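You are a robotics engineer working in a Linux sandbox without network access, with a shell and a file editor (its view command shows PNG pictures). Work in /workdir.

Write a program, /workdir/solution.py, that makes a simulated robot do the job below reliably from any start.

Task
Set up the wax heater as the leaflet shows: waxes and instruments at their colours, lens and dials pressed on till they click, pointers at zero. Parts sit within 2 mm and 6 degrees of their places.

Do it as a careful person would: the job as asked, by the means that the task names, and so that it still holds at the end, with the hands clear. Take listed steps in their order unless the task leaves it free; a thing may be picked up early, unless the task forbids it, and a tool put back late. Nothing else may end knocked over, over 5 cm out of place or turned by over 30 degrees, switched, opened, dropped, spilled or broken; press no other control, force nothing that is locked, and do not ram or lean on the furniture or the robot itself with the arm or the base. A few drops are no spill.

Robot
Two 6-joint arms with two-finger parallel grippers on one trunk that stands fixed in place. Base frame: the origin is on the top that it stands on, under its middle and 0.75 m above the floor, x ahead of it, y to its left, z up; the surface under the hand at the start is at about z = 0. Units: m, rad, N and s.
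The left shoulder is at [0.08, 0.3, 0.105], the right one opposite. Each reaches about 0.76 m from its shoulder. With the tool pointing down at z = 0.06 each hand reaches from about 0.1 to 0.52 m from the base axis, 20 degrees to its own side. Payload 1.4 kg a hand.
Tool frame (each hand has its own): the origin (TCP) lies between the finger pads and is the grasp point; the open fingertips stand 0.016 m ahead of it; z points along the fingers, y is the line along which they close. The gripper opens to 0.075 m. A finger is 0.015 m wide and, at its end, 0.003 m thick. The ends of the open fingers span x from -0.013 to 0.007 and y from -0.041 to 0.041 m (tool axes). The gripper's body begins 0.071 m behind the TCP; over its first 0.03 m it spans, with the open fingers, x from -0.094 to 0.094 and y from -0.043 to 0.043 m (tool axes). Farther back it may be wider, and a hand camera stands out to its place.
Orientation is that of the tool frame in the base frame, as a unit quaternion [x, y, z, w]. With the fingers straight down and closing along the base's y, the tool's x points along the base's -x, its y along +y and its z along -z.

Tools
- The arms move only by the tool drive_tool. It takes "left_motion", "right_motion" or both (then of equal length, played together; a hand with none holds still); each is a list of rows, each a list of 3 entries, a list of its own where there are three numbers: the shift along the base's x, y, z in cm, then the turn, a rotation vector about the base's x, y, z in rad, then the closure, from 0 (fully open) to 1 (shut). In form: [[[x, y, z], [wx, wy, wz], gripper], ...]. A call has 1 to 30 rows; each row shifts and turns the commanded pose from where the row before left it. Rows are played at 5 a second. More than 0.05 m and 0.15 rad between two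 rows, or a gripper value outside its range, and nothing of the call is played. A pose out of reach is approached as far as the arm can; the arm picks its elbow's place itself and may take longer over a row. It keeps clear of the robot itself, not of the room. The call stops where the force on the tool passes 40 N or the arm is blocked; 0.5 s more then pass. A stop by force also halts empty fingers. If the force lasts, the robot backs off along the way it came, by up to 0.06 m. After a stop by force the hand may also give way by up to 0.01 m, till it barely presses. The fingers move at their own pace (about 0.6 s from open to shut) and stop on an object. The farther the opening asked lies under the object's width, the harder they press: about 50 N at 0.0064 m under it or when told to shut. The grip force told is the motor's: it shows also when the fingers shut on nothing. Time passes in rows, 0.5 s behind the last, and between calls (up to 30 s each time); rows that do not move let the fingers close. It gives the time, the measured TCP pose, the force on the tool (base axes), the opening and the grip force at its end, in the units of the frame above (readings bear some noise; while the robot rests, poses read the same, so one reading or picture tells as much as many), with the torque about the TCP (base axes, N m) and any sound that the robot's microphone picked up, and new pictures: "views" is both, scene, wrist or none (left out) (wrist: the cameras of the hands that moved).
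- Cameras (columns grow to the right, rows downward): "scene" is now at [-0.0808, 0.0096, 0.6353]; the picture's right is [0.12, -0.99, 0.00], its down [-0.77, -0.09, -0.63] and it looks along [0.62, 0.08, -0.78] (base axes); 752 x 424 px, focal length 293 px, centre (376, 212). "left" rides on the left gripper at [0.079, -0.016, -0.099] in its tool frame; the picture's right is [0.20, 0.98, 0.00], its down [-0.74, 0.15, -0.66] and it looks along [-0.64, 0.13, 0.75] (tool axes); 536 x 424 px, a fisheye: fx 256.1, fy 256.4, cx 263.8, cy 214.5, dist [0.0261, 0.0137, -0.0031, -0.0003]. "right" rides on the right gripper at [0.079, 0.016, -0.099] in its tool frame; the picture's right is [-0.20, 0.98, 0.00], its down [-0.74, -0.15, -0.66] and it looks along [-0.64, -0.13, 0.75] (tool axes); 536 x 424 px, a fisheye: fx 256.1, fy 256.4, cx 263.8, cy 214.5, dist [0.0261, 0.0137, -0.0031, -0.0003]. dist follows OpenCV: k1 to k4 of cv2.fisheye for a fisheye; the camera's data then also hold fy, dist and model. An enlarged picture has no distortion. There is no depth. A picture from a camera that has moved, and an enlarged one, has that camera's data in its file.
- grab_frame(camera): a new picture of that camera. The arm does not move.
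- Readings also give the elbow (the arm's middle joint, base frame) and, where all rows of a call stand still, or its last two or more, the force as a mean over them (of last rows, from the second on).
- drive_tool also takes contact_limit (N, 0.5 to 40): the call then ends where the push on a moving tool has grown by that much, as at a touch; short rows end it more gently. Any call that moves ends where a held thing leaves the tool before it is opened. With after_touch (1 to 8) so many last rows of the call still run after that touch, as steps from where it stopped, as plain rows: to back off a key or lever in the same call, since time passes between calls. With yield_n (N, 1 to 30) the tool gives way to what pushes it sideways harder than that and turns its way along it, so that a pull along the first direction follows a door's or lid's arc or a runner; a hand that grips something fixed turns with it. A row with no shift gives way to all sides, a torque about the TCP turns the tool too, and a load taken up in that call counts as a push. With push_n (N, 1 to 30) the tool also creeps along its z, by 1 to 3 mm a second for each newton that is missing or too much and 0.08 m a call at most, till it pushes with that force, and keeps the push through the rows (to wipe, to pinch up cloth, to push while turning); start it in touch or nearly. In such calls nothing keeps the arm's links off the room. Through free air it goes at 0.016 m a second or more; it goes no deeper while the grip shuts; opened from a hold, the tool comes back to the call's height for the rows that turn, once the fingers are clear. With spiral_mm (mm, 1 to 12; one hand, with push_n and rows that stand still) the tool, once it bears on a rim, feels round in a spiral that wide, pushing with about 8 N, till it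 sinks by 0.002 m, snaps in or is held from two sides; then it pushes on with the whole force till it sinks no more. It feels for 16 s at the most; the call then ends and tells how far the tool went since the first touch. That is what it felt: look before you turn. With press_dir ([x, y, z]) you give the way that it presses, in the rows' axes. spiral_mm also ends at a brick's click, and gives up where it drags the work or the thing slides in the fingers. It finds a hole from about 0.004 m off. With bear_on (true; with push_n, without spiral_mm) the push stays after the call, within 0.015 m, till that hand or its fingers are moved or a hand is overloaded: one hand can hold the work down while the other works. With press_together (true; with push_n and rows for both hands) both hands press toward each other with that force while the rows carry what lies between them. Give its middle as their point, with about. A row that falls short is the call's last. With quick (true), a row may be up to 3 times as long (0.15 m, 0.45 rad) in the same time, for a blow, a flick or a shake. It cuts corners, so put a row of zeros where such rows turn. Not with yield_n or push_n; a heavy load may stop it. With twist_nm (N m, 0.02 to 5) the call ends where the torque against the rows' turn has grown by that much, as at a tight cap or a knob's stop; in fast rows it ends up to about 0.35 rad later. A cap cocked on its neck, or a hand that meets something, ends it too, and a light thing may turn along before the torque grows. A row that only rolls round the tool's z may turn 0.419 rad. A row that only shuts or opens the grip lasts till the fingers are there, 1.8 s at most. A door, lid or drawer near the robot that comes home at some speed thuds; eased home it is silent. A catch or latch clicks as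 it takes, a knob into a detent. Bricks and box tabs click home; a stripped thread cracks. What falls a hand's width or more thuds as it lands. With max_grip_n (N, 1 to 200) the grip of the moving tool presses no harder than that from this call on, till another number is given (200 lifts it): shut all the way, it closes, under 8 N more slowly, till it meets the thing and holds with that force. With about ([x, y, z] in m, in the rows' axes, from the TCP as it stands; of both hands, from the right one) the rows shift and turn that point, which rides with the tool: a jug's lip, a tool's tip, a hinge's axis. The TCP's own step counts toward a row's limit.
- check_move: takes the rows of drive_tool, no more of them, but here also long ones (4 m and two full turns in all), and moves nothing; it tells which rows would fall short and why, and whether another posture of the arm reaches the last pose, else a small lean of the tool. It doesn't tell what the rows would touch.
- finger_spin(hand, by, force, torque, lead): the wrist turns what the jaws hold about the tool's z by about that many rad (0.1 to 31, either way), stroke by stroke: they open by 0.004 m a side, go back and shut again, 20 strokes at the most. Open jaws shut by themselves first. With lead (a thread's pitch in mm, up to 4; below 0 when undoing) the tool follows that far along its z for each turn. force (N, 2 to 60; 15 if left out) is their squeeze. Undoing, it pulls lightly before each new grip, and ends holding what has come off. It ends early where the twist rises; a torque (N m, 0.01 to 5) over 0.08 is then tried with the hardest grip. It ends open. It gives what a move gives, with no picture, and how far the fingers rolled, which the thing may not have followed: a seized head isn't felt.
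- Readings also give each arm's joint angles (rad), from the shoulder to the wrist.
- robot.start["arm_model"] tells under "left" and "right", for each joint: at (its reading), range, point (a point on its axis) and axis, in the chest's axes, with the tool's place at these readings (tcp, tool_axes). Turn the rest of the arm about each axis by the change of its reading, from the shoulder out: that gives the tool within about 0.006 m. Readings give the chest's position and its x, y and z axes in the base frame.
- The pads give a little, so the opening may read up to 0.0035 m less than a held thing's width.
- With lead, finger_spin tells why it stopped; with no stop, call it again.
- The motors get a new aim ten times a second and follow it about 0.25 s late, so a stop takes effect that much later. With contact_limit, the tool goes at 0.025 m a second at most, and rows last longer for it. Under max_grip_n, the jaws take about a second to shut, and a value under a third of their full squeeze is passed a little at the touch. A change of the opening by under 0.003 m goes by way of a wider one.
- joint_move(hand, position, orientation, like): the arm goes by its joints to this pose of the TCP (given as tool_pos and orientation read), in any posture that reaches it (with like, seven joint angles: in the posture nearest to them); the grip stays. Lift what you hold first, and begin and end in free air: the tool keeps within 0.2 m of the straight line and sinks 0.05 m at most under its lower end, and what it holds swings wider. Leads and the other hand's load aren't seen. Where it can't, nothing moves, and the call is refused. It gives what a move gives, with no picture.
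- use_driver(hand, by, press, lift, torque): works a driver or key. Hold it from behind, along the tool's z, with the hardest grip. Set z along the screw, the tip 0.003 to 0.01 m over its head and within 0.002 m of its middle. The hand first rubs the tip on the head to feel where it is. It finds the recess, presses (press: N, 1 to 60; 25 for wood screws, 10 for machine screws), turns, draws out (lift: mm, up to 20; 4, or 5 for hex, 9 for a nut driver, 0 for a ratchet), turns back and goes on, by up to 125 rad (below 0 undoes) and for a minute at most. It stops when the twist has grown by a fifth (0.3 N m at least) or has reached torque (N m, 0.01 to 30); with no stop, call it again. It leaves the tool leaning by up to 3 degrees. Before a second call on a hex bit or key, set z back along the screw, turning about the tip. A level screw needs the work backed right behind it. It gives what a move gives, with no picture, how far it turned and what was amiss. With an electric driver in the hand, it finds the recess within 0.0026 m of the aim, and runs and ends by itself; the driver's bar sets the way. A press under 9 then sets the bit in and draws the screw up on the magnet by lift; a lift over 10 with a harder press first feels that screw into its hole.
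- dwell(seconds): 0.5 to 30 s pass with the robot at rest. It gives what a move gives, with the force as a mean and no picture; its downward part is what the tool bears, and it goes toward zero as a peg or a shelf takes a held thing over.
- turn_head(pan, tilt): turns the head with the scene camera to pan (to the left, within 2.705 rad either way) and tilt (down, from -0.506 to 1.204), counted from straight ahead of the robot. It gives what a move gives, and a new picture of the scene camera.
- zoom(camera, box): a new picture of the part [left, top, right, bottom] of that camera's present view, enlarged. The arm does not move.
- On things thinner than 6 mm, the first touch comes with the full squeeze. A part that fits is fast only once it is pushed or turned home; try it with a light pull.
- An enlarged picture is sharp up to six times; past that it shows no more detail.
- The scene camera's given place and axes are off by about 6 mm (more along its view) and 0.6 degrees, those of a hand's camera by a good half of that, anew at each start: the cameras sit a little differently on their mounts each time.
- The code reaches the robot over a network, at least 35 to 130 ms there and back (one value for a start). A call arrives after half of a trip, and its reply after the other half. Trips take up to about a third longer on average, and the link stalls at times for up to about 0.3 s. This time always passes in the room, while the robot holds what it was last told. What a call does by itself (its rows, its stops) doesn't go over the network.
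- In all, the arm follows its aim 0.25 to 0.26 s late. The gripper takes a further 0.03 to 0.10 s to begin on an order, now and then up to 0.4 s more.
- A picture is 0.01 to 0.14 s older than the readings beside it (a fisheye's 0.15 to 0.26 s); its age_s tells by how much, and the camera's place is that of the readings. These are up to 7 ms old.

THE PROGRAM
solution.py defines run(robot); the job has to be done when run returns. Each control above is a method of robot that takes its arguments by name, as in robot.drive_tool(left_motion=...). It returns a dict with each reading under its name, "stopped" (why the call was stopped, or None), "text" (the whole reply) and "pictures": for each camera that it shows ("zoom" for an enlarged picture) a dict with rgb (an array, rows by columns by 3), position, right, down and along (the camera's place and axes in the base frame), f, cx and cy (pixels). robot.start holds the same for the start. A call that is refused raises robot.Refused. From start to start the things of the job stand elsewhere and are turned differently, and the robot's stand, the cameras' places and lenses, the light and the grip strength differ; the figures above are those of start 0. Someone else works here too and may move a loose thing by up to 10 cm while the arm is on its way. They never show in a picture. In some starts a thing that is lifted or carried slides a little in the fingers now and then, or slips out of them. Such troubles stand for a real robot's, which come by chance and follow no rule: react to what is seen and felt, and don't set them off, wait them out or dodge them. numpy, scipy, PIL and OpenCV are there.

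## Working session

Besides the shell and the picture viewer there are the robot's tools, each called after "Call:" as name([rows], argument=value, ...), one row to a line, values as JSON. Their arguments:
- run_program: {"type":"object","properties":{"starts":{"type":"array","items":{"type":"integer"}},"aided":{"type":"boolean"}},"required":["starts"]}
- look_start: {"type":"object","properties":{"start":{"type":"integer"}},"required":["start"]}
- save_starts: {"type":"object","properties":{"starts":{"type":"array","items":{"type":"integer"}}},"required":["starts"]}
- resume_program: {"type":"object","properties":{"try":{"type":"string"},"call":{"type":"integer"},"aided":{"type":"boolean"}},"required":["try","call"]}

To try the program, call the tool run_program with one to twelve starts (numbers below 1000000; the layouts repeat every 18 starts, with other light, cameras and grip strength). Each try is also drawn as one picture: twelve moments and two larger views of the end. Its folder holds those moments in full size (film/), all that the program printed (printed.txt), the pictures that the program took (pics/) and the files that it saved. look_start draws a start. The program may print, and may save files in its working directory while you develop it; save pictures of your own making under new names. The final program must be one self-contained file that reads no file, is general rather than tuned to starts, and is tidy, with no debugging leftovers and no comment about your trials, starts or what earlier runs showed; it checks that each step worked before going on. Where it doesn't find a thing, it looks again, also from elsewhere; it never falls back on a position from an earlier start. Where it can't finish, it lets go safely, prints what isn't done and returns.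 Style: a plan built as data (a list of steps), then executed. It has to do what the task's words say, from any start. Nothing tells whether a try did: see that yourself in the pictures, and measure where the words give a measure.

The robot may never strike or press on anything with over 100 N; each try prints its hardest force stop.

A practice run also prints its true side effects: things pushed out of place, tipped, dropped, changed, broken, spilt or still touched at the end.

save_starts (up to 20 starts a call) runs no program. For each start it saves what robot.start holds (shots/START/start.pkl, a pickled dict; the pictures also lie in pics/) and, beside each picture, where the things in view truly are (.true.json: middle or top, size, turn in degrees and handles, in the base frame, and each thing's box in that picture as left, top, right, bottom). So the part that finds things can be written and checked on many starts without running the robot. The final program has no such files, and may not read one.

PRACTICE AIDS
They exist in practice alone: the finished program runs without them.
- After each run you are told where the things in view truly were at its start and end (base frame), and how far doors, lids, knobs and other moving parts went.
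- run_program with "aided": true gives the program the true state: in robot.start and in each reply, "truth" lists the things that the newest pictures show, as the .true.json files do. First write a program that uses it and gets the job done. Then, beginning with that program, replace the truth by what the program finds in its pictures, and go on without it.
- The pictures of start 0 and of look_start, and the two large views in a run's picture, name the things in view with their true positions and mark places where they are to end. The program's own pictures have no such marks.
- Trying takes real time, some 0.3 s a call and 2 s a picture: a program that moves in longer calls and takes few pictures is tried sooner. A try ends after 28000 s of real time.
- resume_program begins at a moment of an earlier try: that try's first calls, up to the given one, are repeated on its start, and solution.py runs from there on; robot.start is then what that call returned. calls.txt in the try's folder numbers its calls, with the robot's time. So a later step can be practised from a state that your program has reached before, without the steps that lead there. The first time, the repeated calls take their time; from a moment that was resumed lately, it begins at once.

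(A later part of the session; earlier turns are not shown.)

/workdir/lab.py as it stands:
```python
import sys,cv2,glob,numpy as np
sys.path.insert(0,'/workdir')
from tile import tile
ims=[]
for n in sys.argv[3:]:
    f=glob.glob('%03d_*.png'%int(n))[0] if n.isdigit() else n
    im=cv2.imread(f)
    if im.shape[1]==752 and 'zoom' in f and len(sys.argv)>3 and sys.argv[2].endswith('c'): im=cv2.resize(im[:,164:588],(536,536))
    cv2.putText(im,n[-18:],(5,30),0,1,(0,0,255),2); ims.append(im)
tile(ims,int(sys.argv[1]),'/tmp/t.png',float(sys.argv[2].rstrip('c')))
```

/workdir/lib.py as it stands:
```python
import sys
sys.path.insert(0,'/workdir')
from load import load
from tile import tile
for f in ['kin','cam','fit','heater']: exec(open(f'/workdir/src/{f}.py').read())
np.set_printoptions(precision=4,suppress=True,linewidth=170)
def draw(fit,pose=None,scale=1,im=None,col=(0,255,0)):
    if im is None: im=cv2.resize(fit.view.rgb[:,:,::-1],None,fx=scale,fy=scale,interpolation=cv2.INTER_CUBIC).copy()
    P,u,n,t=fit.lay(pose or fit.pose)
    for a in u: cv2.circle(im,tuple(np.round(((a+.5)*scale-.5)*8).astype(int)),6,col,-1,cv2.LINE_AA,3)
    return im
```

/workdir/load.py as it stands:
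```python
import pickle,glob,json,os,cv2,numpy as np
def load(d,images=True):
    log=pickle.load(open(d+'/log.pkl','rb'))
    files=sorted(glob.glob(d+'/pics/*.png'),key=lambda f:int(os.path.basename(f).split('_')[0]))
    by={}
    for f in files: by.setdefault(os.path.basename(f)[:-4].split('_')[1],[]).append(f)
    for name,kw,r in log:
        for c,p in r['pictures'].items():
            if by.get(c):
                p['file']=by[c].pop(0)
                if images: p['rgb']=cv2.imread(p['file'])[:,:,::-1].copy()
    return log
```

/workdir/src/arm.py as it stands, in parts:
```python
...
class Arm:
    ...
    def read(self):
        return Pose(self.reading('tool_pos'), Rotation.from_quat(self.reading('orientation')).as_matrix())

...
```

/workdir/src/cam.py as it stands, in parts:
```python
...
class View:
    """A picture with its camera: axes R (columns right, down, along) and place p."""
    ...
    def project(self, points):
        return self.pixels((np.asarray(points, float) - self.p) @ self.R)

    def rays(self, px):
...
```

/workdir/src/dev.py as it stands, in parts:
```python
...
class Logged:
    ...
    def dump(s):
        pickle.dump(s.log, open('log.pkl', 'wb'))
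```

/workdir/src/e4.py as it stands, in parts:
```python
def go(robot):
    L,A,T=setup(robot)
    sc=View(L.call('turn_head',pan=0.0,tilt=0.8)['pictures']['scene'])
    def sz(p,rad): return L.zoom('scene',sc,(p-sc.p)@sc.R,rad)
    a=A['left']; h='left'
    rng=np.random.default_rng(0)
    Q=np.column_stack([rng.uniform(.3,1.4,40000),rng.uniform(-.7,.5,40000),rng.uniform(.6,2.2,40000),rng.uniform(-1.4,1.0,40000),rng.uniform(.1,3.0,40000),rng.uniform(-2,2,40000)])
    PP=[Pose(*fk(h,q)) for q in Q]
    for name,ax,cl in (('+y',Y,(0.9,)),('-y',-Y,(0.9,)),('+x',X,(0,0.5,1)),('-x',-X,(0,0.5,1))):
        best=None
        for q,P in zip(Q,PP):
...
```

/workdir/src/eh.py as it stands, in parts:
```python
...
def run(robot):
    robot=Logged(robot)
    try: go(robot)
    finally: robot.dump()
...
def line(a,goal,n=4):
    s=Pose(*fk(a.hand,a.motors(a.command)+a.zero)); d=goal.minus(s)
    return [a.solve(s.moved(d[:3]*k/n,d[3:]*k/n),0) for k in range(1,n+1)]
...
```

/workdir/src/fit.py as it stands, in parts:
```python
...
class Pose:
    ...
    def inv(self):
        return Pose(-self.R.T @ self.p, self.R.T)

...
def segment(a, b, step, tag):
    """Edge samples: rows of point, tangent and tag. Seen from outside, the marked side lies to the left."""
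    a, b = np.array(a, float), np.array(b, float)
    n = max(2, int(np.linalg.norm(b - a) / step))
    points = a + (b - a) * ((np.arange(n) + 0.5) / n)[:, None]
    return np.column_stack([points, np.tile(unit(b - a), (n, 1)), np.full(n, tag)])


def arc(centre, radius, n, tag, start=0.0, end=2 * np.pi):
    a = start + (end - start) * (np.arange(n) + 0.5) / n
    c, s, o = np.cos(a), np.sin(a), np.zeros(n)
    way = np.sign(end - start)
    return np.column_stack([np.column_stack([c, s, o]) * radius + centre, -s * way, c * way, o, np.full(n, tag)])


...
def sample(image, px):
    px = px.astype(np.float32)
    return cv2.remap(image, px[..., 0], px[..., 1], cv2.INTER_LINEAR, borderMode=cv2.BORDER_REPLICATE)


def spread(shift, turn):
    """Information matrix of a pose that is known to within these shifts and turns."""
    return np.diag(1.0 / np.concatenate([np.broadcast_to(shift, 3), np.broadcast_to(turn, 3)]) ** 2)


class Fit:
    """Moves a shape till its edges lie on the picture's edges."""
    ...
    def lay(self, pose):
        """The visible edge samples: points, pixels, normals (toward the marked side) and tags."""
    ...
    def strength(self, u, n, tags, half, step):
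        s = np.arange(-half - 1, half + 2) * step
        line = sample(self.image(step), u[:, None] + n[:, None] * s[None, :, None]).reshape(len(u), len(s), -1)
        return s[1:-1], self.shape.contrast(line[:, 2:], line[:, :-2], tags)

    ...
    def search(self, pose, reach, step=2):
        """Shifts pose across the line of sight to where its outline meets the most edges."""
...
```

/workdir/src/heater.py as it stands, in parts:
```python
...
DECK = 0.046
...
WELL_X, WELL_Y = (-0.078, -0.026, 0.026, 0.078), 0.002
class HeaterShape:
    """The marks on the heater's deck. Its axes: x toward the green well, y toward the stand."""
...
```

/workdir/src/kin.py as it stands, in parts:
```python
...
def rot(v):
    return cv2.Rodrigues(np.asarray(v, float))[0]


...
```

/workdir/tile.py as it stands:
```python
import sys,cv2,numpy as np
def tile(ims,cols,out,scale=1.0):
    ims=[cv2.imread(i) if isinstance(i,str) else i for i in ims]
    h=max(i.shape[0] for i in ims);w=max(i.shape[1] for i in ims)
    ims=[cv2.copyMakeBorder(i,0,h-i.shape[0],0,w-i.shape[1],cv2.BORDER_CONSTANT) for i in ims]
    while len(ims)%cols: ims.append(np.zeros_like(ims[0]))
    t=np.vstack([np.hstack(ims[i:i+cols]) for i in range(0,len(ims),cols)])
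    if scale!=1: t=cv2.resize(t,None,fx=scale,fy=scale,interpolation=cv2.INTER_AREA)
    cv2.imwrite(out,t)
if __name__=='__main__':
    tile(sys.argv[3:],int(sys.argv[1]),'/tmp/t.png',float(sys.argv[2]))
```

View /tmp/t.png

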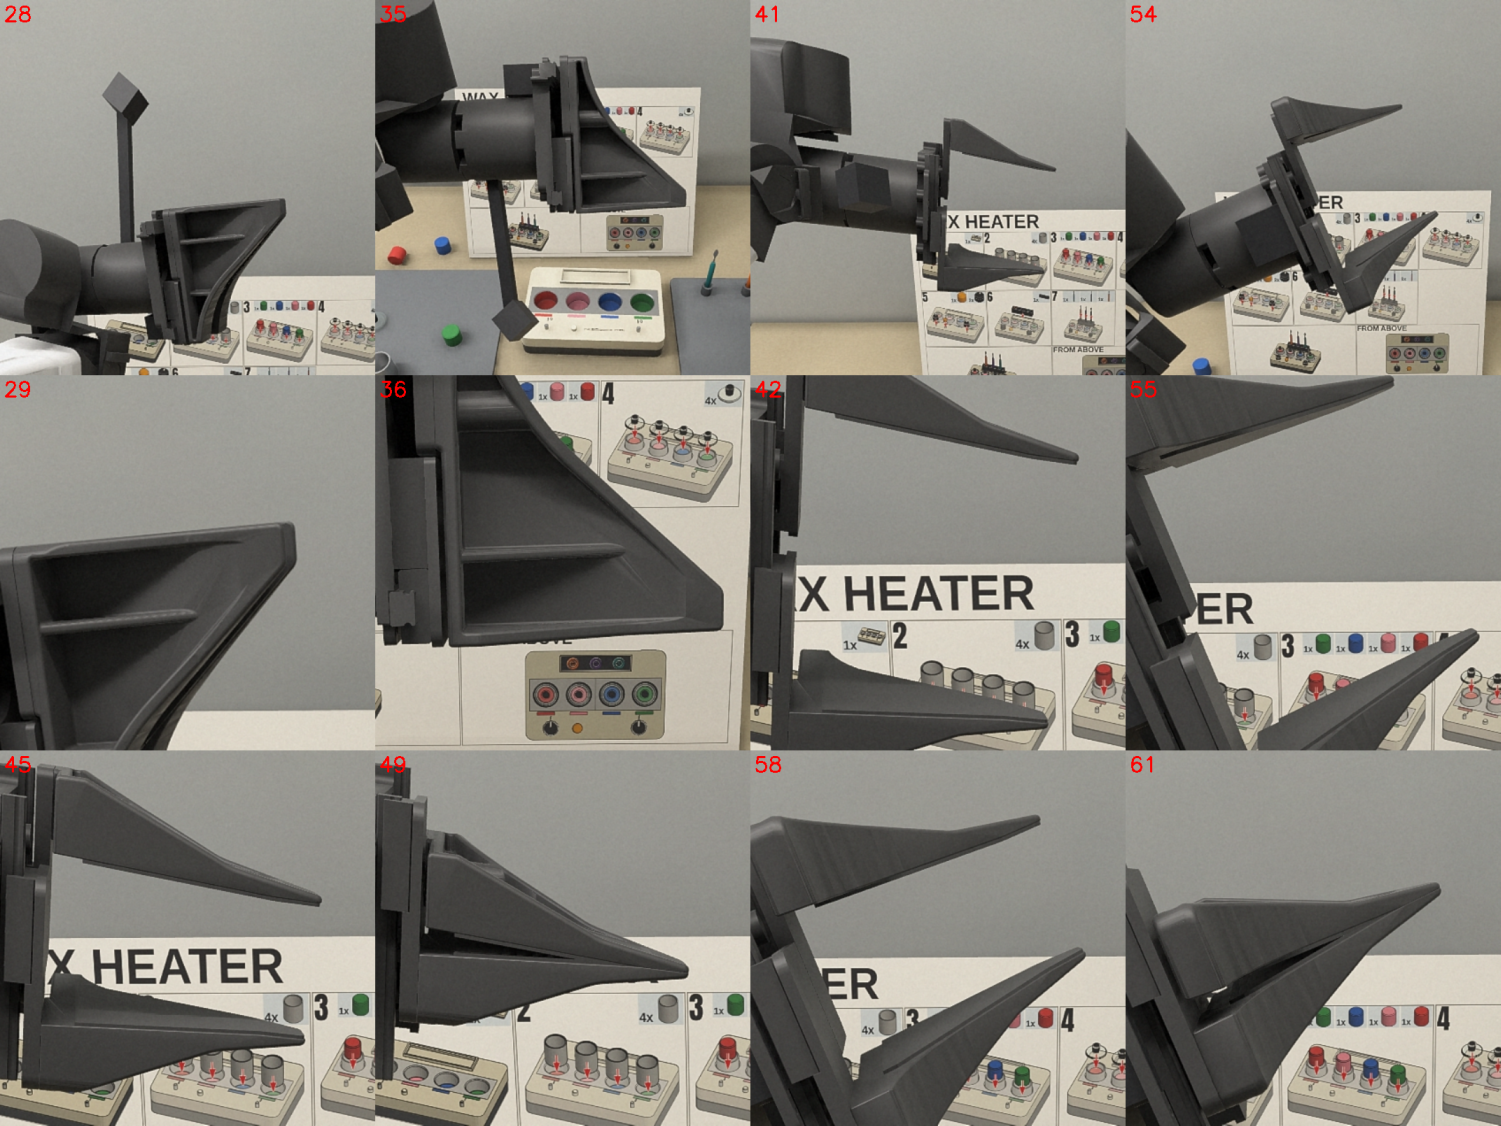

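```bash
cd /workdir; cat > /tmp/a.py <<'EOF'
from lib import *
import re
log=load('runs/007_start3')
pics={int(r['pictures']['zoom']['file'].split('/')[-1][:3]):r['pictures']['zoom'] for n,k,r in log if 'zoom' in r['pictures']}
T=[]
for l in open('runs/007_start3/out.txt'):
    if l.startswith('shown'):
        m=re.match(r'shown \d+ \S+ \[(.*?)\] (.*)',l); T.append(Pose([float(x) for x in m[1].split()],eval(m[2])))
def rect(n,P,a,b,off,ra,rb,s):
    v=View(pics[n]); U,V=np.meshgrid(np.arange(*ra,1/s),np.arange(*rb,1/s))
    pts=(U[...,None]*a+V[...,None]*b)/1000+off
    im=sample(v.rgb[:,:,::-1].copy(),v.project(P@pts)); im=np.clip(im*1.5,0,255).astype(np.uint8)
    for u in range(ra[0],ra[1],10):
        cv2.line(im,(int((u-ra[0])*s),0),(int((u-ra[0])*s),2000),(0,0,255) if u%50==0 else (0,200,0),1)
        if u%50==0 or s>4: cv2.putText(im,str(u),(int((u-ra[0])*s),12),0,.4,(255,0,0))
    for u in range(rb[0],rb[1],10):
        cv2.line(im,(0,int((u-rb[0])*s)),(2000,int((u-rb[0])*s)),(0,0,255) if u%50==0 else (0,200,0),1)
        if u%50==0 or s>4: cv2.putText(im,str(u),(0,int((u-rb[0])*s)),0,.4,(255,0,0))
    return im
tile([rect(35,T[1],Z,X,Y*0,(-220,40),(-130,130),2.3),rect(36,T[1],Z,X,Y*-0.006,(-90,30),(-90,30),5),rect(49,T[4],Z,Y,X*0.004,(-90,30),(-60,60),5),rect(41,T[2],Z,Y,X*0.0,(-220,40),(-130,130),2.3)],2,'/tmp/t.png')
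EOF
python3 - <<'EOF'
import sys; sys.path.insert(0,'/workdir'); exec(open('/tmp/a.py').read())
EOF
```

```text
(no output)
```

View /tmp/t.png

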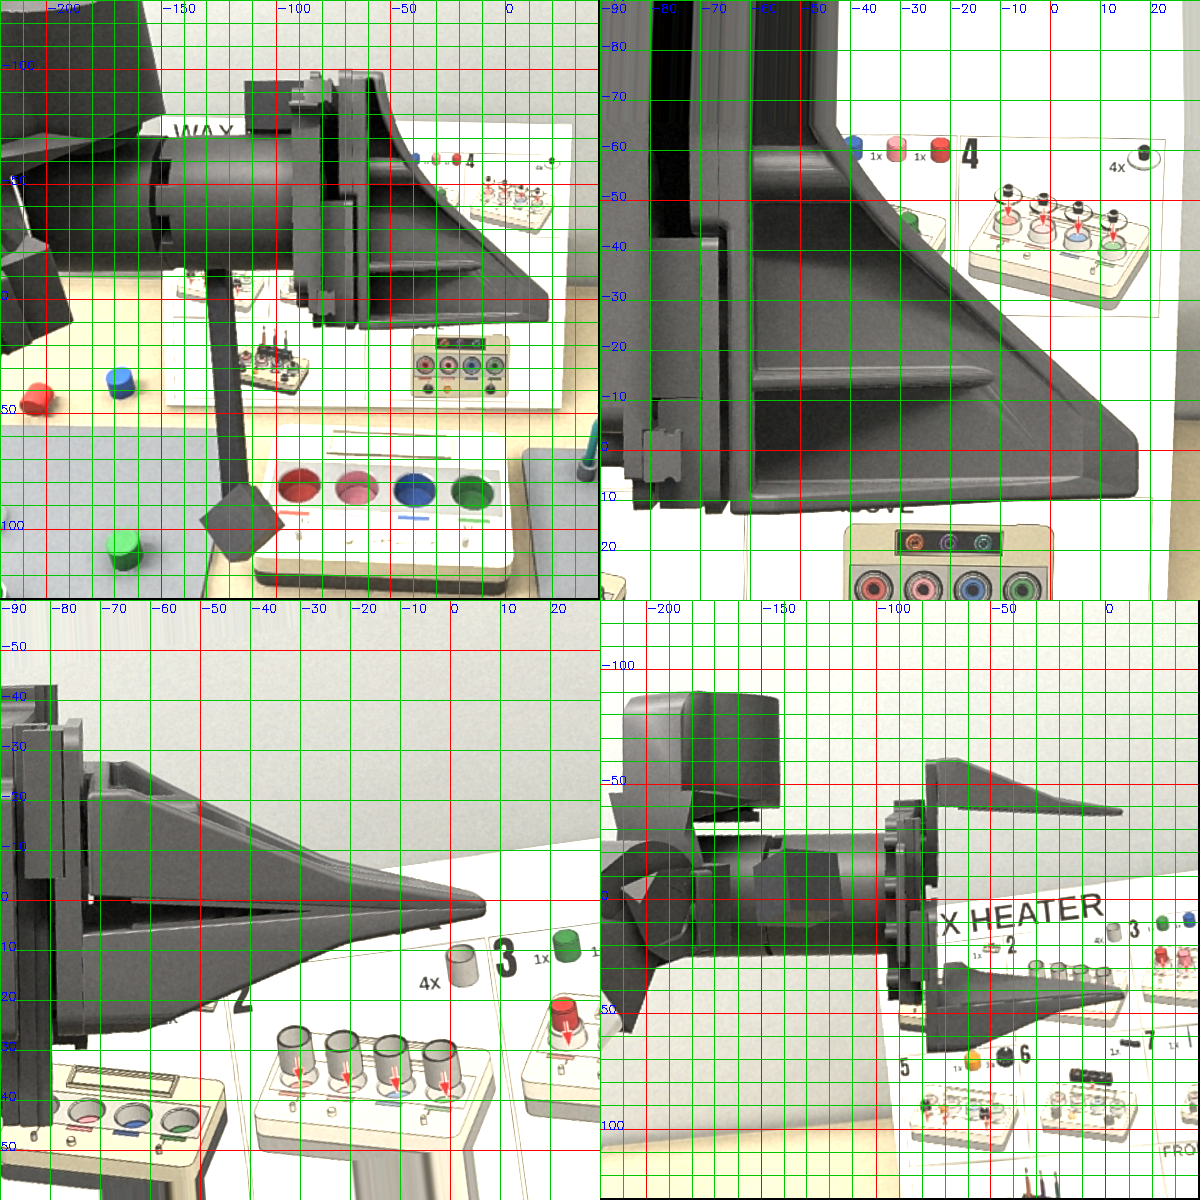

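```bash
cd /workdir
cd runs/007_start3/pics; python3 /workdir/lab.py 5 0.56c 67 68 69 70 71 90 91 92 93 94 121 122 123 124 125 129 131 133 135 138 142 148 149 150 152
```

```text
(no output)
```

View /tmp/t.png

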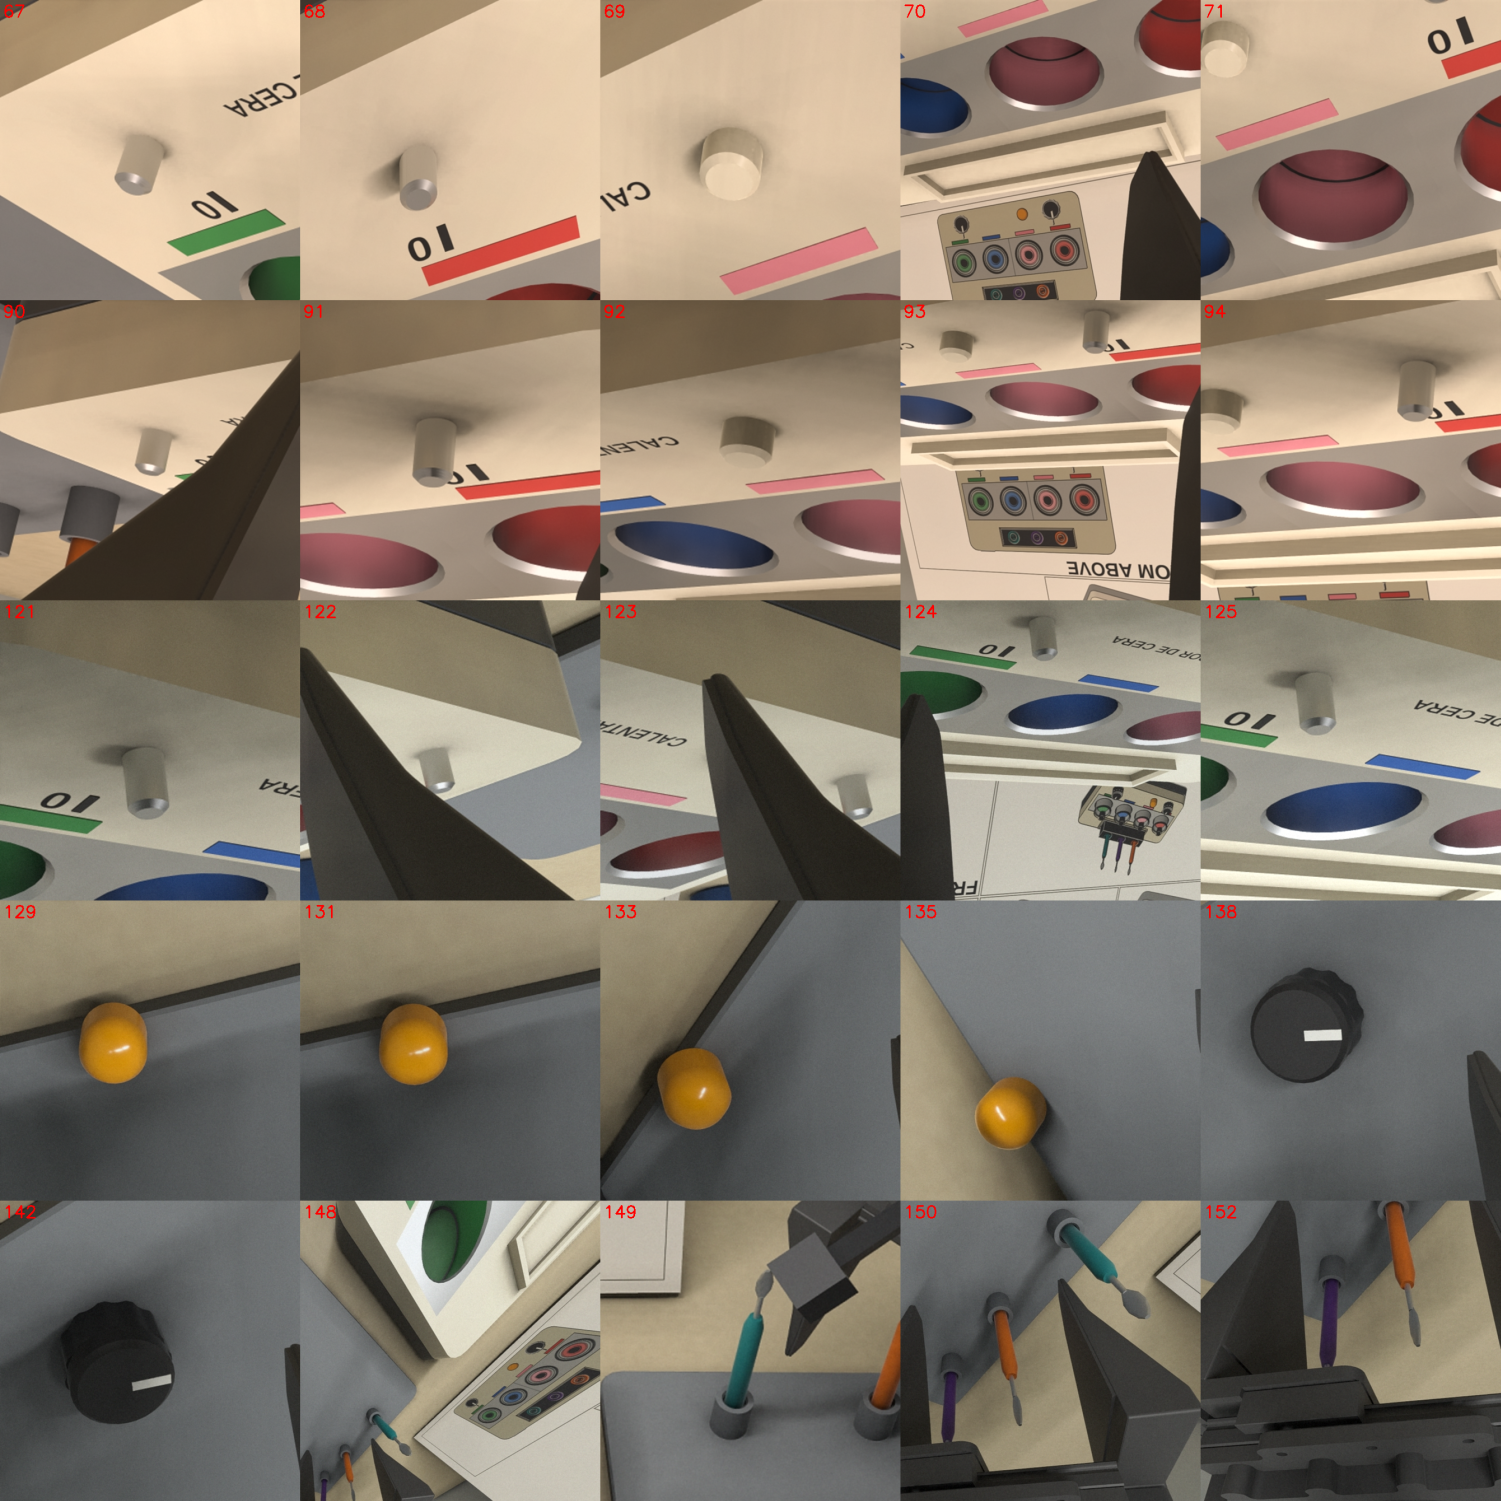

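```bash
cd /workdir; cat > src/turned.py <<'EOF'


# ---------------------------------------------------------------- outlines of the parts
SKIP, MARKED, PLAIN, CREASE = -1, 0, 1, 2


class Turned:
    """A solid of revolution. Its profile runs from the bottom's middle out, up and in again, in mm:
    radius, height, the tag of the face that begins there, and whether that corner shows as a crease."""

    def __init__(self, profile, step=0.0012):
        table = np.array(profile, float)
        self.corner, self.face, self.crease = table[:, :2] / 1000, table[:-1, 2].astype(int), table[:, 3] > 0
        self.run = np.diff(self.corner, axis=0)
        self.normal = self.run[:, ::-1] * [1, -1] / np.linalg.norm(self.run, axis=1, keepdims=True)
        self.level = (self.normal * self.corner[:-1]).sum(1)
        self.radius, self.height, self.step = self.corner[:, 0].max(), self.corner[:, 1].max(), step
        count = np.ceil(2 * np.pi * self.corner[1:-1, 0] / step).astype(int)
        self.ring = np.repeat(np.arange(1, len(table) - 1), count)
        self.angle = np.concatenate([np.linspace(0, 2 * np.pi, n, endpoint=False) for n in count])

    def hides(self, points, eye):
        """Whether the solid lies between each point and the eye."""
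        p, d = points[:, None], (eye - points)[:, None]
        nr, nz = self.normal.T
        k, m = self.level - nz * p[..., 2], -nz * d[..., 2]
        a = nr ** 2 * (d[..., :2] ** 2).sum(2) - m * m + 1e-18
        b = nr ** 2 * (p[..., :2] * d[..., :2]).sum(2) - k * m
        root = b * b - a * (nr ** 2 * (p[..., :2] ** 2).sum(2) - k * k)
        hit = np.zeros(len(points), bool)
        for sign in (1, -1):
            t = (sign * np.sqrt(np.maximum(root, 0)) - b) / a
            at = p + d * t[..., None]
            rz = np.stack([np.hypot(at[..., 0], at[..., 1]), at[..., 2]], -1) - self.corner[:-1]
            along = (rz * self.run).sum(2) / (self.run ** 2).sum(1)
            hit |= ((t > 0) & (t < 1) & (along >= 0) & (along <= 1) & (np.abs((rz * self.normal).sum(2)) < 1e-6)).any(1)
        return hit

    def edges(self, eye):
        def spun(rz, angle):
            return np.column_stack([rz[..., 0] * np.cos(angle), rz[..., 0] * np.sin(angle), rz[..., 1] + 0 * angle])

        i, angle = self.ring, self.angle
        points, before, after = (spun(rz, angle) for rz in (self.corner[i], self.normal[i - 1], self.normal[i]))
        sees_before, sees_after = (((eye - points) * n).sum(1) > 0 for n in (before, after))
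        tags = np.where(sees_before & sees_after, np.where(self.crease[i], CREASE, SKIP),
                        np.where(sees_after, self.face[i], np.where(sees_before, self.face[i - 1], SKIP)))
        tangents = np.column_stack([-np.sin(angle), np.cos(angle), 0 * angle]) * np.where(sees_after, 1, -1)[:, None]
        rows, outward = [np.column_stack([points, tangents, tags])], [(before + after) / 2]
        for k, (nr, nz) in enumerate(self.normal):
            c = (self.level[k] - nz * eye[2]) / (nr * np.hypot(eye[0], eye[1]) + 1e-12)
            if nr > 0.01 and abs(c) < 1:
                for side in (1, -1):
                    at = np.array([np.arctan2(eye[1], eye[0]) + side * np.arccos(c)])
                    ends = [spun(self.corner[j], at)[0] for j in (k, k + 1)][::side]
                    rows.append(segment(*ends, self.step, self.face[k]))
                    outward.append(np.repeat(spun(self.normal[k], at), len(rows[-1]), 0))
        rows, outward = np.vstack(rows), np.vstack(outward)
        used = rows[:, 6] != SKIP
        return rows[used][~self.hides(rows[used, :3] + outward[used] * 1e-4, eye)]
EOF
cat > meas.py <<'EOF'
# dev: fit profile parameters + poses on several pictures
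from lib import *
exec(open('/workdir/src/turned.py').read())
from scipy.optimize import minimize
class Gen:
    def __init__(s,shape,gain=0.1): s.s=shape; s.gain=gain
    def edges(s,eye): return s.s.edges(eye)
    def channels(s,v): return np.log(v.rgb.astype(np.float32)+12)
    def contrast(s,a,b,t): return np.linalg.norm(a-b,axis=2)/s.gain
def getpics(run):
    log=load(run); return {int(p['file'].split('/')[-1][:3]):p for n,k,r in log for c,p in r['pictures'].items() if c=='zoom'}
def energy(F,pose):
    P,u,n,t=F.lay(pose); s,g=F.strength(u,n,t,0,1); return np.tanh(g[:,0]*0.5).mean()
def paramfit(make,x0,free,views,poses,move=True,gain=0.1,iters=3,span=0.8):
    x=np.array(x0,float); G=Gen(make(x),gain); Fs=[Fit(v,G) for v in views]; poses=list(poses)
    for it in range(iters):
        if move:
            for i,F in enumerate(Fs): poses[i]=F.run(poses[i],spread(0.01,0.2),6).pose
        for k in free:
            g=x[k]+np.linspace(-span,span,17)/(1+it); e=[]
            for val in g:
                y=x.copy(); y[k]=val; G.s=make(y); e.append(np.mean([energy(F,p) for F,p in zip(Fs,poses)]))
            x[k]=g[np.argmax(e)]; G.s=make(x)
    return x,Fs,poses
EOF
cat > /tmp/a.py <<'EOF'
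from meas import *
pics=getpics('runs/007_start3')
T=Pose([0.385,0.008,0],rot(Z*np.radians(-92)))
groups=[(66,67,68,69,70,71),(74,75,76,77,78,79),(81,82,83,84,85,86),(89,90,91,92,93,94),(97,98,99,101,102,103),(105,106,107,108,109,110),(113,114,115,116,117,118),(120,121,122,123,124,125)]
S=HeaterShape(); H=[]
for g in groups:
    v=View(pics[g[0]]); F=Fit(v,S); F.run(F.search(T,int(v.f[0]*0.18),4),spread(0.03,0.12),v.f[0]*0.05); F.run(F.pose,spread(0.03,0.12),8); H.append(F.pose); print(round(F.score,2),end=' ')
import pickle; pickle.dump([(h.p,h.R) for h in H],open('/tmp/H.pkl','wb'))
class Off:
    def __init__(s,sh,o): s.sh=sh; s.o=o
    def edges(s,eye):
        r=s.sh.edges(eye-s.o); r[:,:3]+=s.o; return r
ims=[]
for k,x0 in ((1,[70,-53,3,9,0.8]),(2,[-70,-53,3,9,0.8]),(3,[-28,-53,4.5,6,1])):
    make=lambda x: Off(Turned([(0,0,1,0),(x[2],0,1,1),(x[2],x[3]-x[4],1,1),(x[2]-x[4],x[3],1,1),(0,x[3],1,0)],0.0004),np.array([x[0]/1000,x[1]/1000,DECK]))
    x,Fs,P=paramfit(make,x0,range(5),[View(pics[g[k]]) for g in groups],H,False,0.06,4,1.2); print(x)
    for i in (0,2,3,5): ims.append(draw(Fs[i],P[i])[120:420,120:420])
tile(ims,4,'/tmp/t.png')
EOF
python3 - <<'EOF'
import sys; sys.path.insert(0,'/workdir'); exec(open('/tmp/a.py').read())
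EOF
```

```text
0.87 0.85 0.86 0.7 0.83 0.86 0.36 0.72 [ 70.     -53.       3.0375   8.9125   1.0375]
[-69.9125 -52.8875   3.05     8.8125   1.025 ]
[-28.225  -53.075    4.5      5.35    -0.4625]
```

View /tmp/t.png

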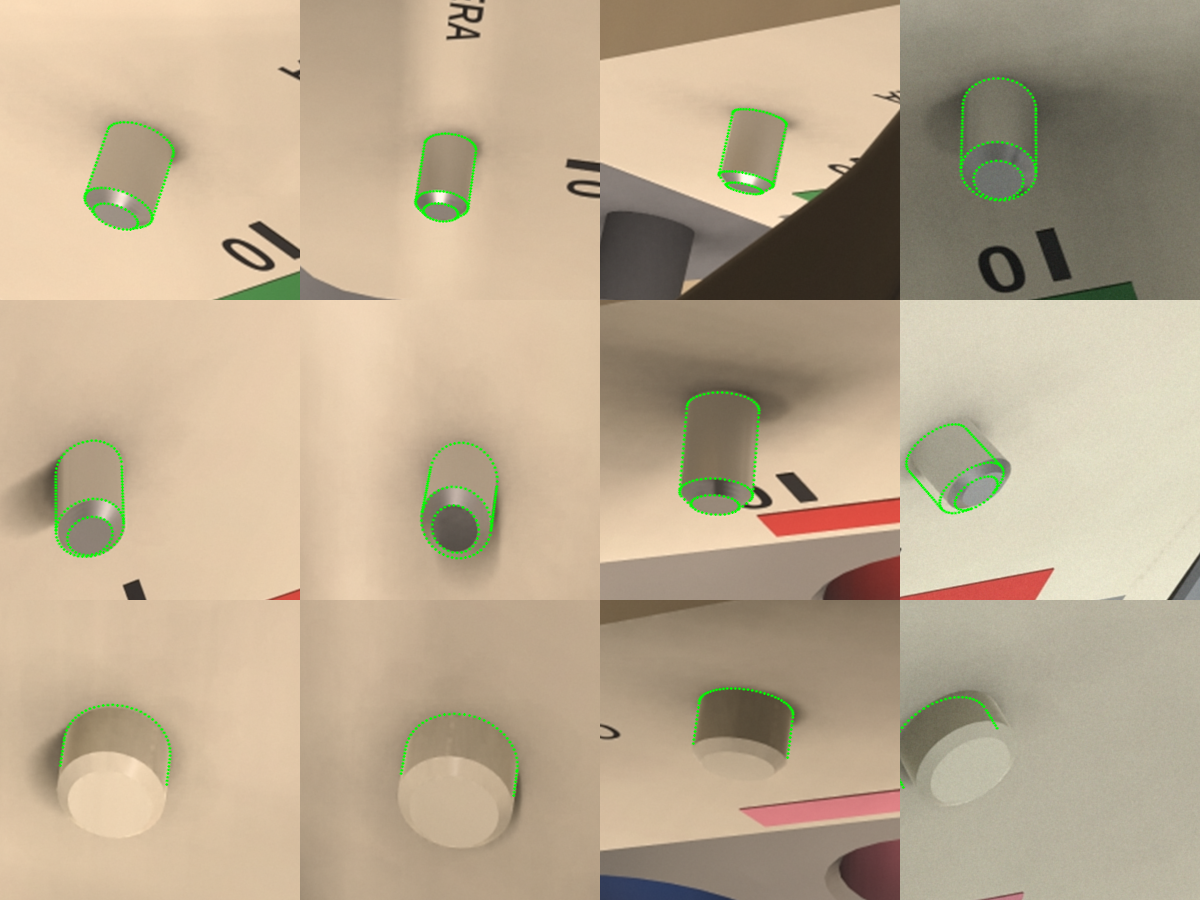

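```bash
cd /workdir; cat > /tmp/a.py <<'EOF'
from meas import *
import pickle
pics=getpics('runs/007_start3')
H=[Pose(*h) for h in pickle.load(open('/tmp/H.pkl','rb'))]
groups=[(66,67,68,69,70,71),(74,75,76,77,78,79),(81,82,83,84,85,86),(89,90,91,92,93,94),(97,98,99,101,102,103),(105,106,107,108,109,110),(113,114,115,116,117,118),(120,121,122,123,124,125)]
ims=[]
for i in (0,1,2,4,5):
    v=View(pics[groups[i][4]]); s=10
    U,V=np.meshgrid(np.arange(-70,70,1/s),np.arange(75,30,-1/s))
    im=sample(v.rgb[:,:,::-1].copy(),v.project(H[i]@np.dstack([U/1000,V/1000,0*U+DECK+0.005])))
    im=np.hstack([im[:,:330],im[:,-330:]])
    for u in (-60,-55,-50): cv2.line(im,((u+70)*s,0),((u+70)*s,500),(0,255,0)); cv2.line(im,(660-(u+70)*s,0),(660-(u+70)*s,500),(0,255,0))
    for u in (35,40,45,60,65,70): cv2.line(im,(0,(75-u)*s),(700,(75-u)*s),(0,255,0))
    ims.append(im); print((H[i].inv@v.p)*1000)
class W:
    def __init__(s,x,wx): s.r=arc((wx,WELL_Y,DECK-x[0]/1000),x[1]/1000,120,0); s.wx=wx
    def edges(s,eye):
        t=(DECK-s.r[:,2])/(eye[2]-s.r[:,2]); q=s.r[:,:3]+(eye-s.r[:,:3])*t[:,None]
        return s.r[np.hypot(q[:,0]-s.wx,q[:,1]-WELL_Y)<0.0175]
for i,wx in ((0,-0.026),(1,-0.026),(2,-0.026),(4,0.026),(5,0.026)):
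    v=View(pics[groups[i][5]]); g=np.log(v.rgb.astype(np.float32).sum(2)+20); out=[]
    for r in (17,18,18.6):
        d=np.arange(15,32,0.1); e=[]
        for dd in d:
            P=W([dd,r],wx).edges(H[i].inv@v.p)[:,:3]
            e.append(sample(g,v.project(H[i]@P)[None]).mean() if len(P)>10 else 99)
        out.append((r,round(d[np.argmin(e)],1),round(min(e),2)))
    print(out)
tile(ims,2,'/tmp/t.png')
EOF
python3 - <<'EOF'
import sys; sys.path.insert(0,'/workdir'); exec(open('/tmp/a.py').read())
EOF
```

```text
[ -95.6793 -141.3016  167.4476]
[ -25.8251 -166.2587  174.9432]
[-132.0281  -50.7556  173.0626]
[ 109.9785 -128.0613  171.4915]
[  36.2273 -159.3528  182.2111]
[(17, np.float64(20.8), np.float32(4.66)), (18, np.float64(21.7), np.float32(4.65)), (18.6, np.float64(22.2), np.float32(4.66))]
[(17, np.float64(21.1), np.float32(4.57)), (18, np.float64(22.0), np.float32(4.55)), (18.6, np.float64(22.5), np.float32(4.56))]
[(17, np.float64(20.7), np.float32(4.83)), (18, np.float64(22.0), np.float32(4.8)), (18.6, np.float64(22.7), np.float32(4.8))]
[(17, np.float64(21.0), np.float32(4.27)), (18, np.float64(22.0), np.float32(4.25)), (18.6, np.float64(22.4), np.float32(4.26))]
[(17, np.float64(21.3), np.float32(4.66)), (18, np.float64(22.2), np.float32(4.69)), (18.6, np.float64(22.8), np.float32(4.67))]
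```

View /tmp/t.png

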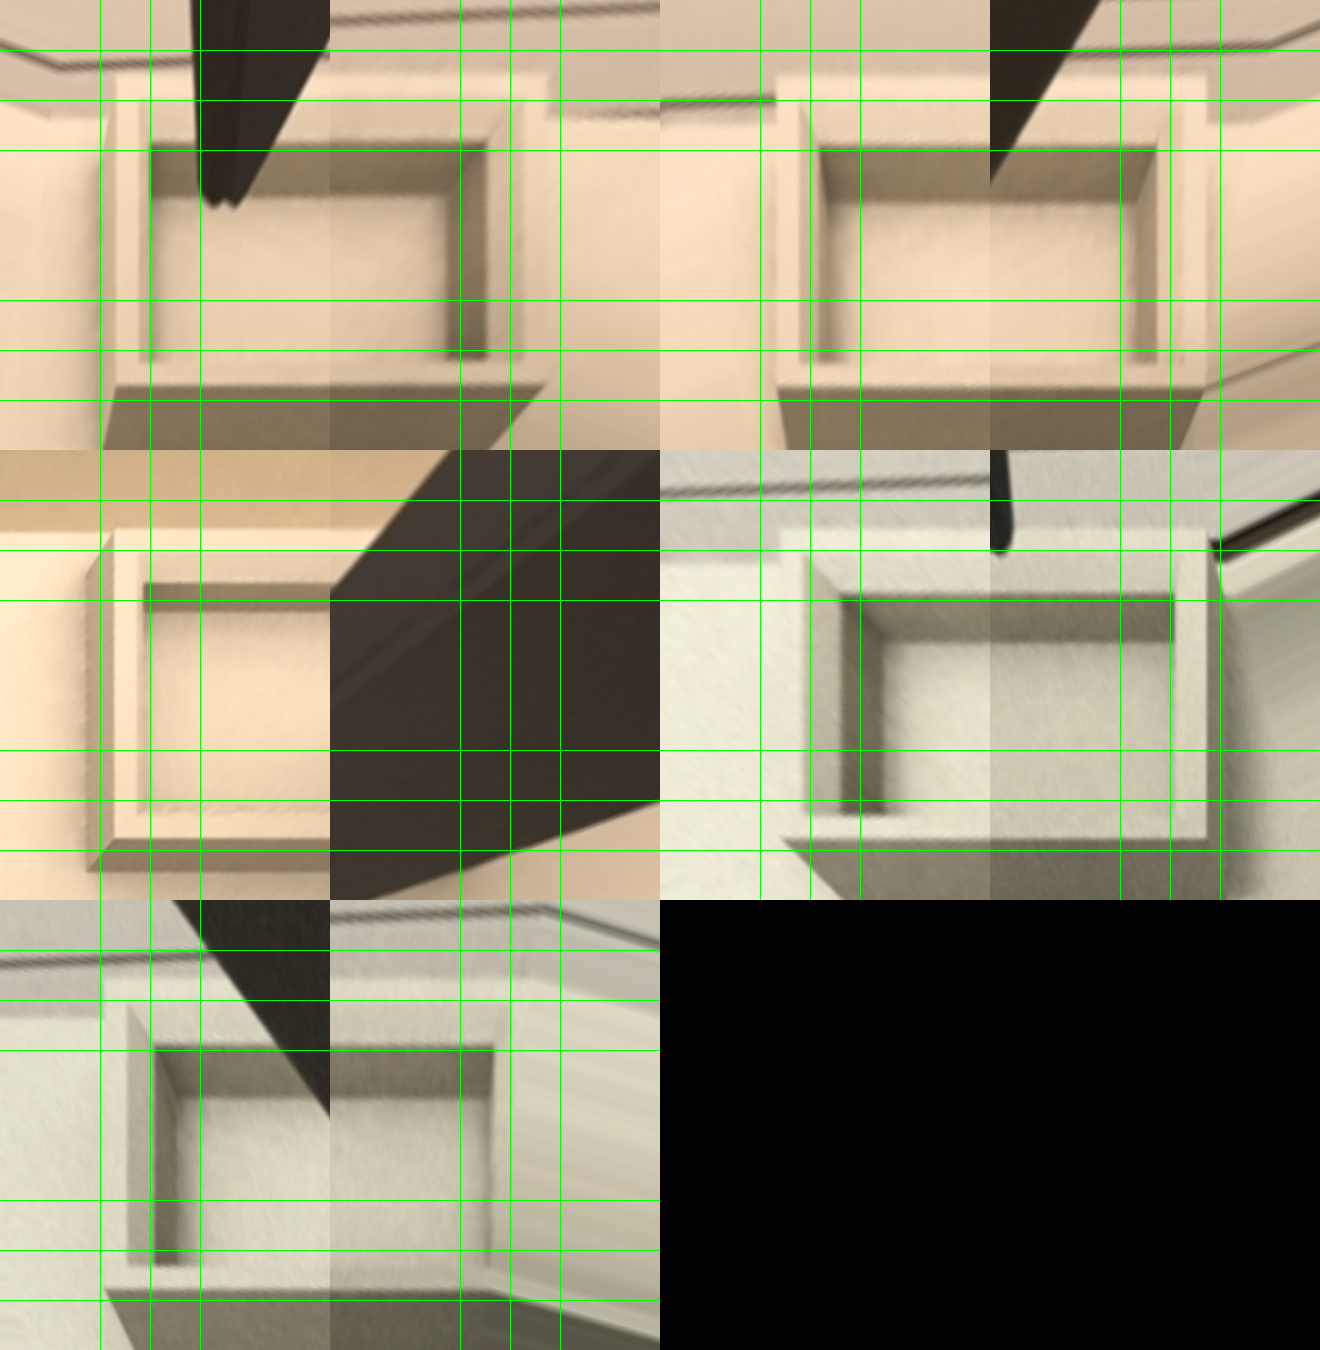

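```bash
cd /workdir
cat > /tmp/a.py <<'EOF'
from meas import *
p6=getpics('runs/006_start3'); p7=getpics('runs/007_start3')
def init(v,px,dist,zc,shape):
    d=v.rays(np.array(px,float)); P=Pose(v.p+d*dist-Z*zc)
    best=None
    for k in (0.9,1,1.1):
        F=Fit(v,Gen(shape)); P=Pose(v.p+d*dist*k-Z*zc); F.run(F.search(P,60,2),spread(0.02,0.07),25)
        if best is None or F.score>best.score: best=F
    return best.pose
ims=[]
def do(name,make,x0,free,items,zc,z0,span=0.8):
    vs=[View(p) for p,_ in items]
    P=[init(v,px,(v.p[2]-z0-zc)/-v.rays(np.array(px,float))[2],zc,make(np.array(x0,float))) for v,(_,px) in zip(vs,items)]
    x,Fs,P=paramfit(make,x0,free,vs,P,True,0.1,4,span); print(name,x,[round(F.score,2) for F in Fs])
    for F,p in list(zip(Fs,P))[:2]: ims.append(draw(F,p))
do('pot',lambda x:Turned([(0,0,1,0),(18-x[1],0,1,0),(18,x[1],1,1),(18,x[0],1,1),(x[2],x[0],1,1),(x[2],x[3],1,1),(0,x[3],1,0)],0.0006),[38,1,16.3,2],range(4),[(p6[104],(150,240)),(p6[111],(130,240))],0.019,0)
do('plug',lambda x:Turned([(0,0,1,0),(13.5-x[1],0,1,0),(13.5,x[1],1,1),(13.5,x[0]-x[2],1,1),(13.5-x[2],x[0],1,1),(0,x[0],1,0)],0.0006),[26,1,1],range(3),[(p6[75],(180,300)),(p6[80],(170,300))],0.013,0)
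do('lid',lambda x:Turned([(0,0,1,0),(x[0],0,1,1),(x[0],x[1],1,1),(19.5,x[1],1,1),(19.5,x[2],1,1),(x[3],x[2],1,1),(x[3],23-x[4],1,1),(x[3]-x[4],23,1,1),(0,23,1,0)],0.0006),[15.7,5,7.5,6.5,1],range(5),[(p6[48],(275,270)),(p6[51],(275,260))],0.012,0,1.5)
do('dial',lambda x:Turned([(0,0,1,0),(x[0],0,1,1),(x[0],x[1],1,1),(13,x[1],1,1),(13,x[3]-x[2],1,1),(13-x[2],x[3],1,1),(0,x[3],1,0)],0.0006),[12.8,8,1,16],range(4),[(p7[138],(200,220)),(p7[142],(210,290)),(p6[139],(255,265)),(p6[142],(255,260))],0.008,0.008)
tile(ims,4,'/tmp/t.png',0.7)
EOF
python3 - <<'EOF'
import sys; sys.path.insert(0,'/workdir'); exec(open('/tmp/a.py').read())
EOF
```

```text
pot [37.8667  1.325  16.35    0.65  ] [0.5, 0.8]
plug [26.      1.025   1.1833] [0.68, 0.67]
lid [14.9344  5.0938  7.2188  6.5     0.6719] [0.41, 0.53]
dial [12.9     9.4917  1.15   16.05  ] [0.5, 0.59, 0.53, 0.59]<string>:15: RuntimeWarning: invalid value encountered in divide
```

View /tmp/t.png

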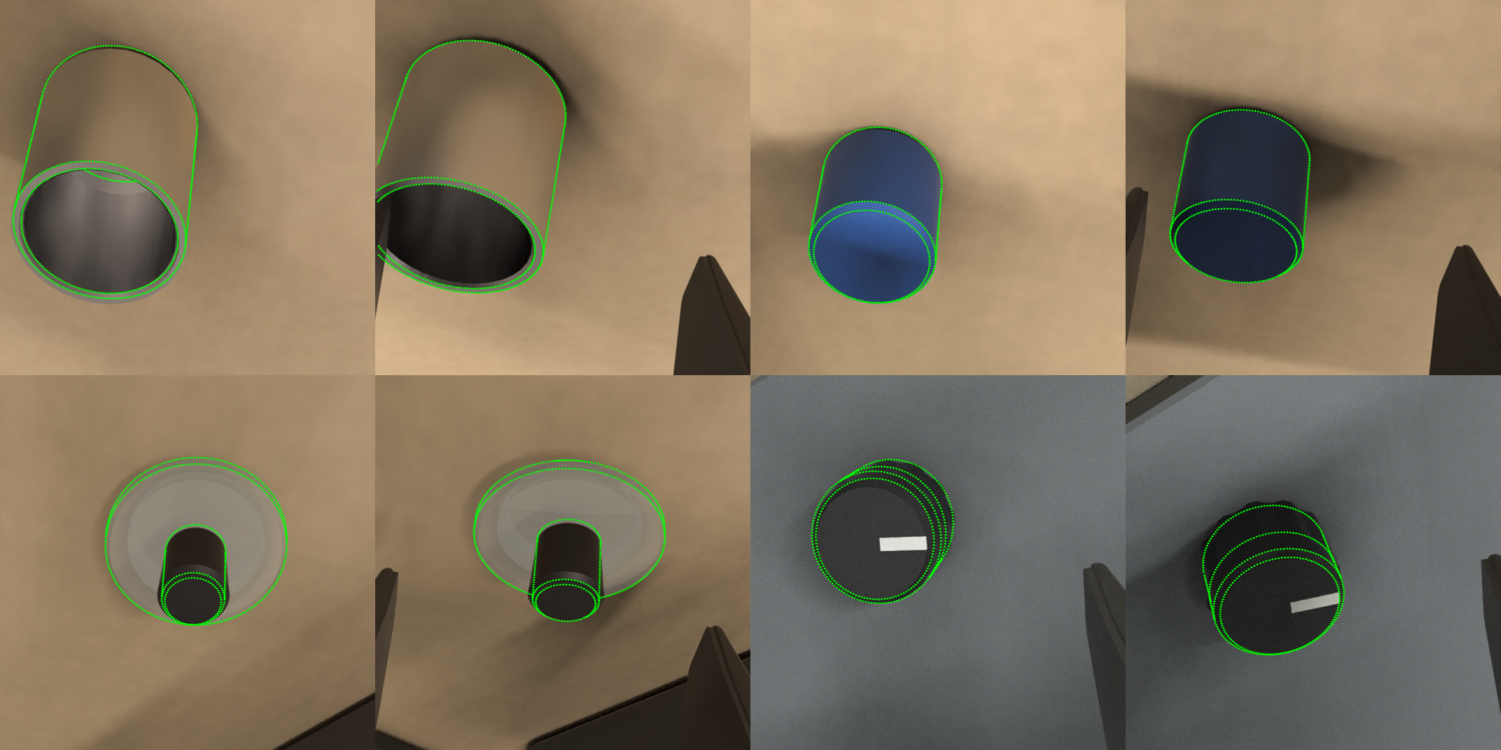

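```bash
cd /workdir; cat > /tmp/a.py <<'EOF'
from meas import *
p6=getpics('runs/006_start3'); p7=getpics('runs/007_start3')
def en(p,x,y,r,lo=None,hi=None):
    im=p['rgb'][max(0,y-r):y+r,max(0,x-r):x+r,::-1].astype(np.float32); im=cv2.GaussianBlur(im,(0,0),0.7)
    l=np.log(im+8); a,b=np.percentile(l,[0.5,99.5]); l=np.clip((l-a)/(b-a),0,1)*255
    return cv2.resize(l.astype(np.uint8),(480,480),interpolation=cv2.INTER_CUBIC)
tile([en(p6[51],275,240,150),en(p6[58],270,260,160),en(p6[61],440,230,130),en(p7[142],210,290,130),en(p6[142],255,260,130),en(p7[140],200,250,150),en(p6[122],150,220,200),en(p6[124],376,212,200),en(p7[133],170,340,110)],3,'/tmp/t.png')
EOF
python3 - <<'EOF'
import sys; sys.path.insert(0,'/workdir'); exec(open('/tmp/a.py').read())
EOF
```

```text
(no output)
```

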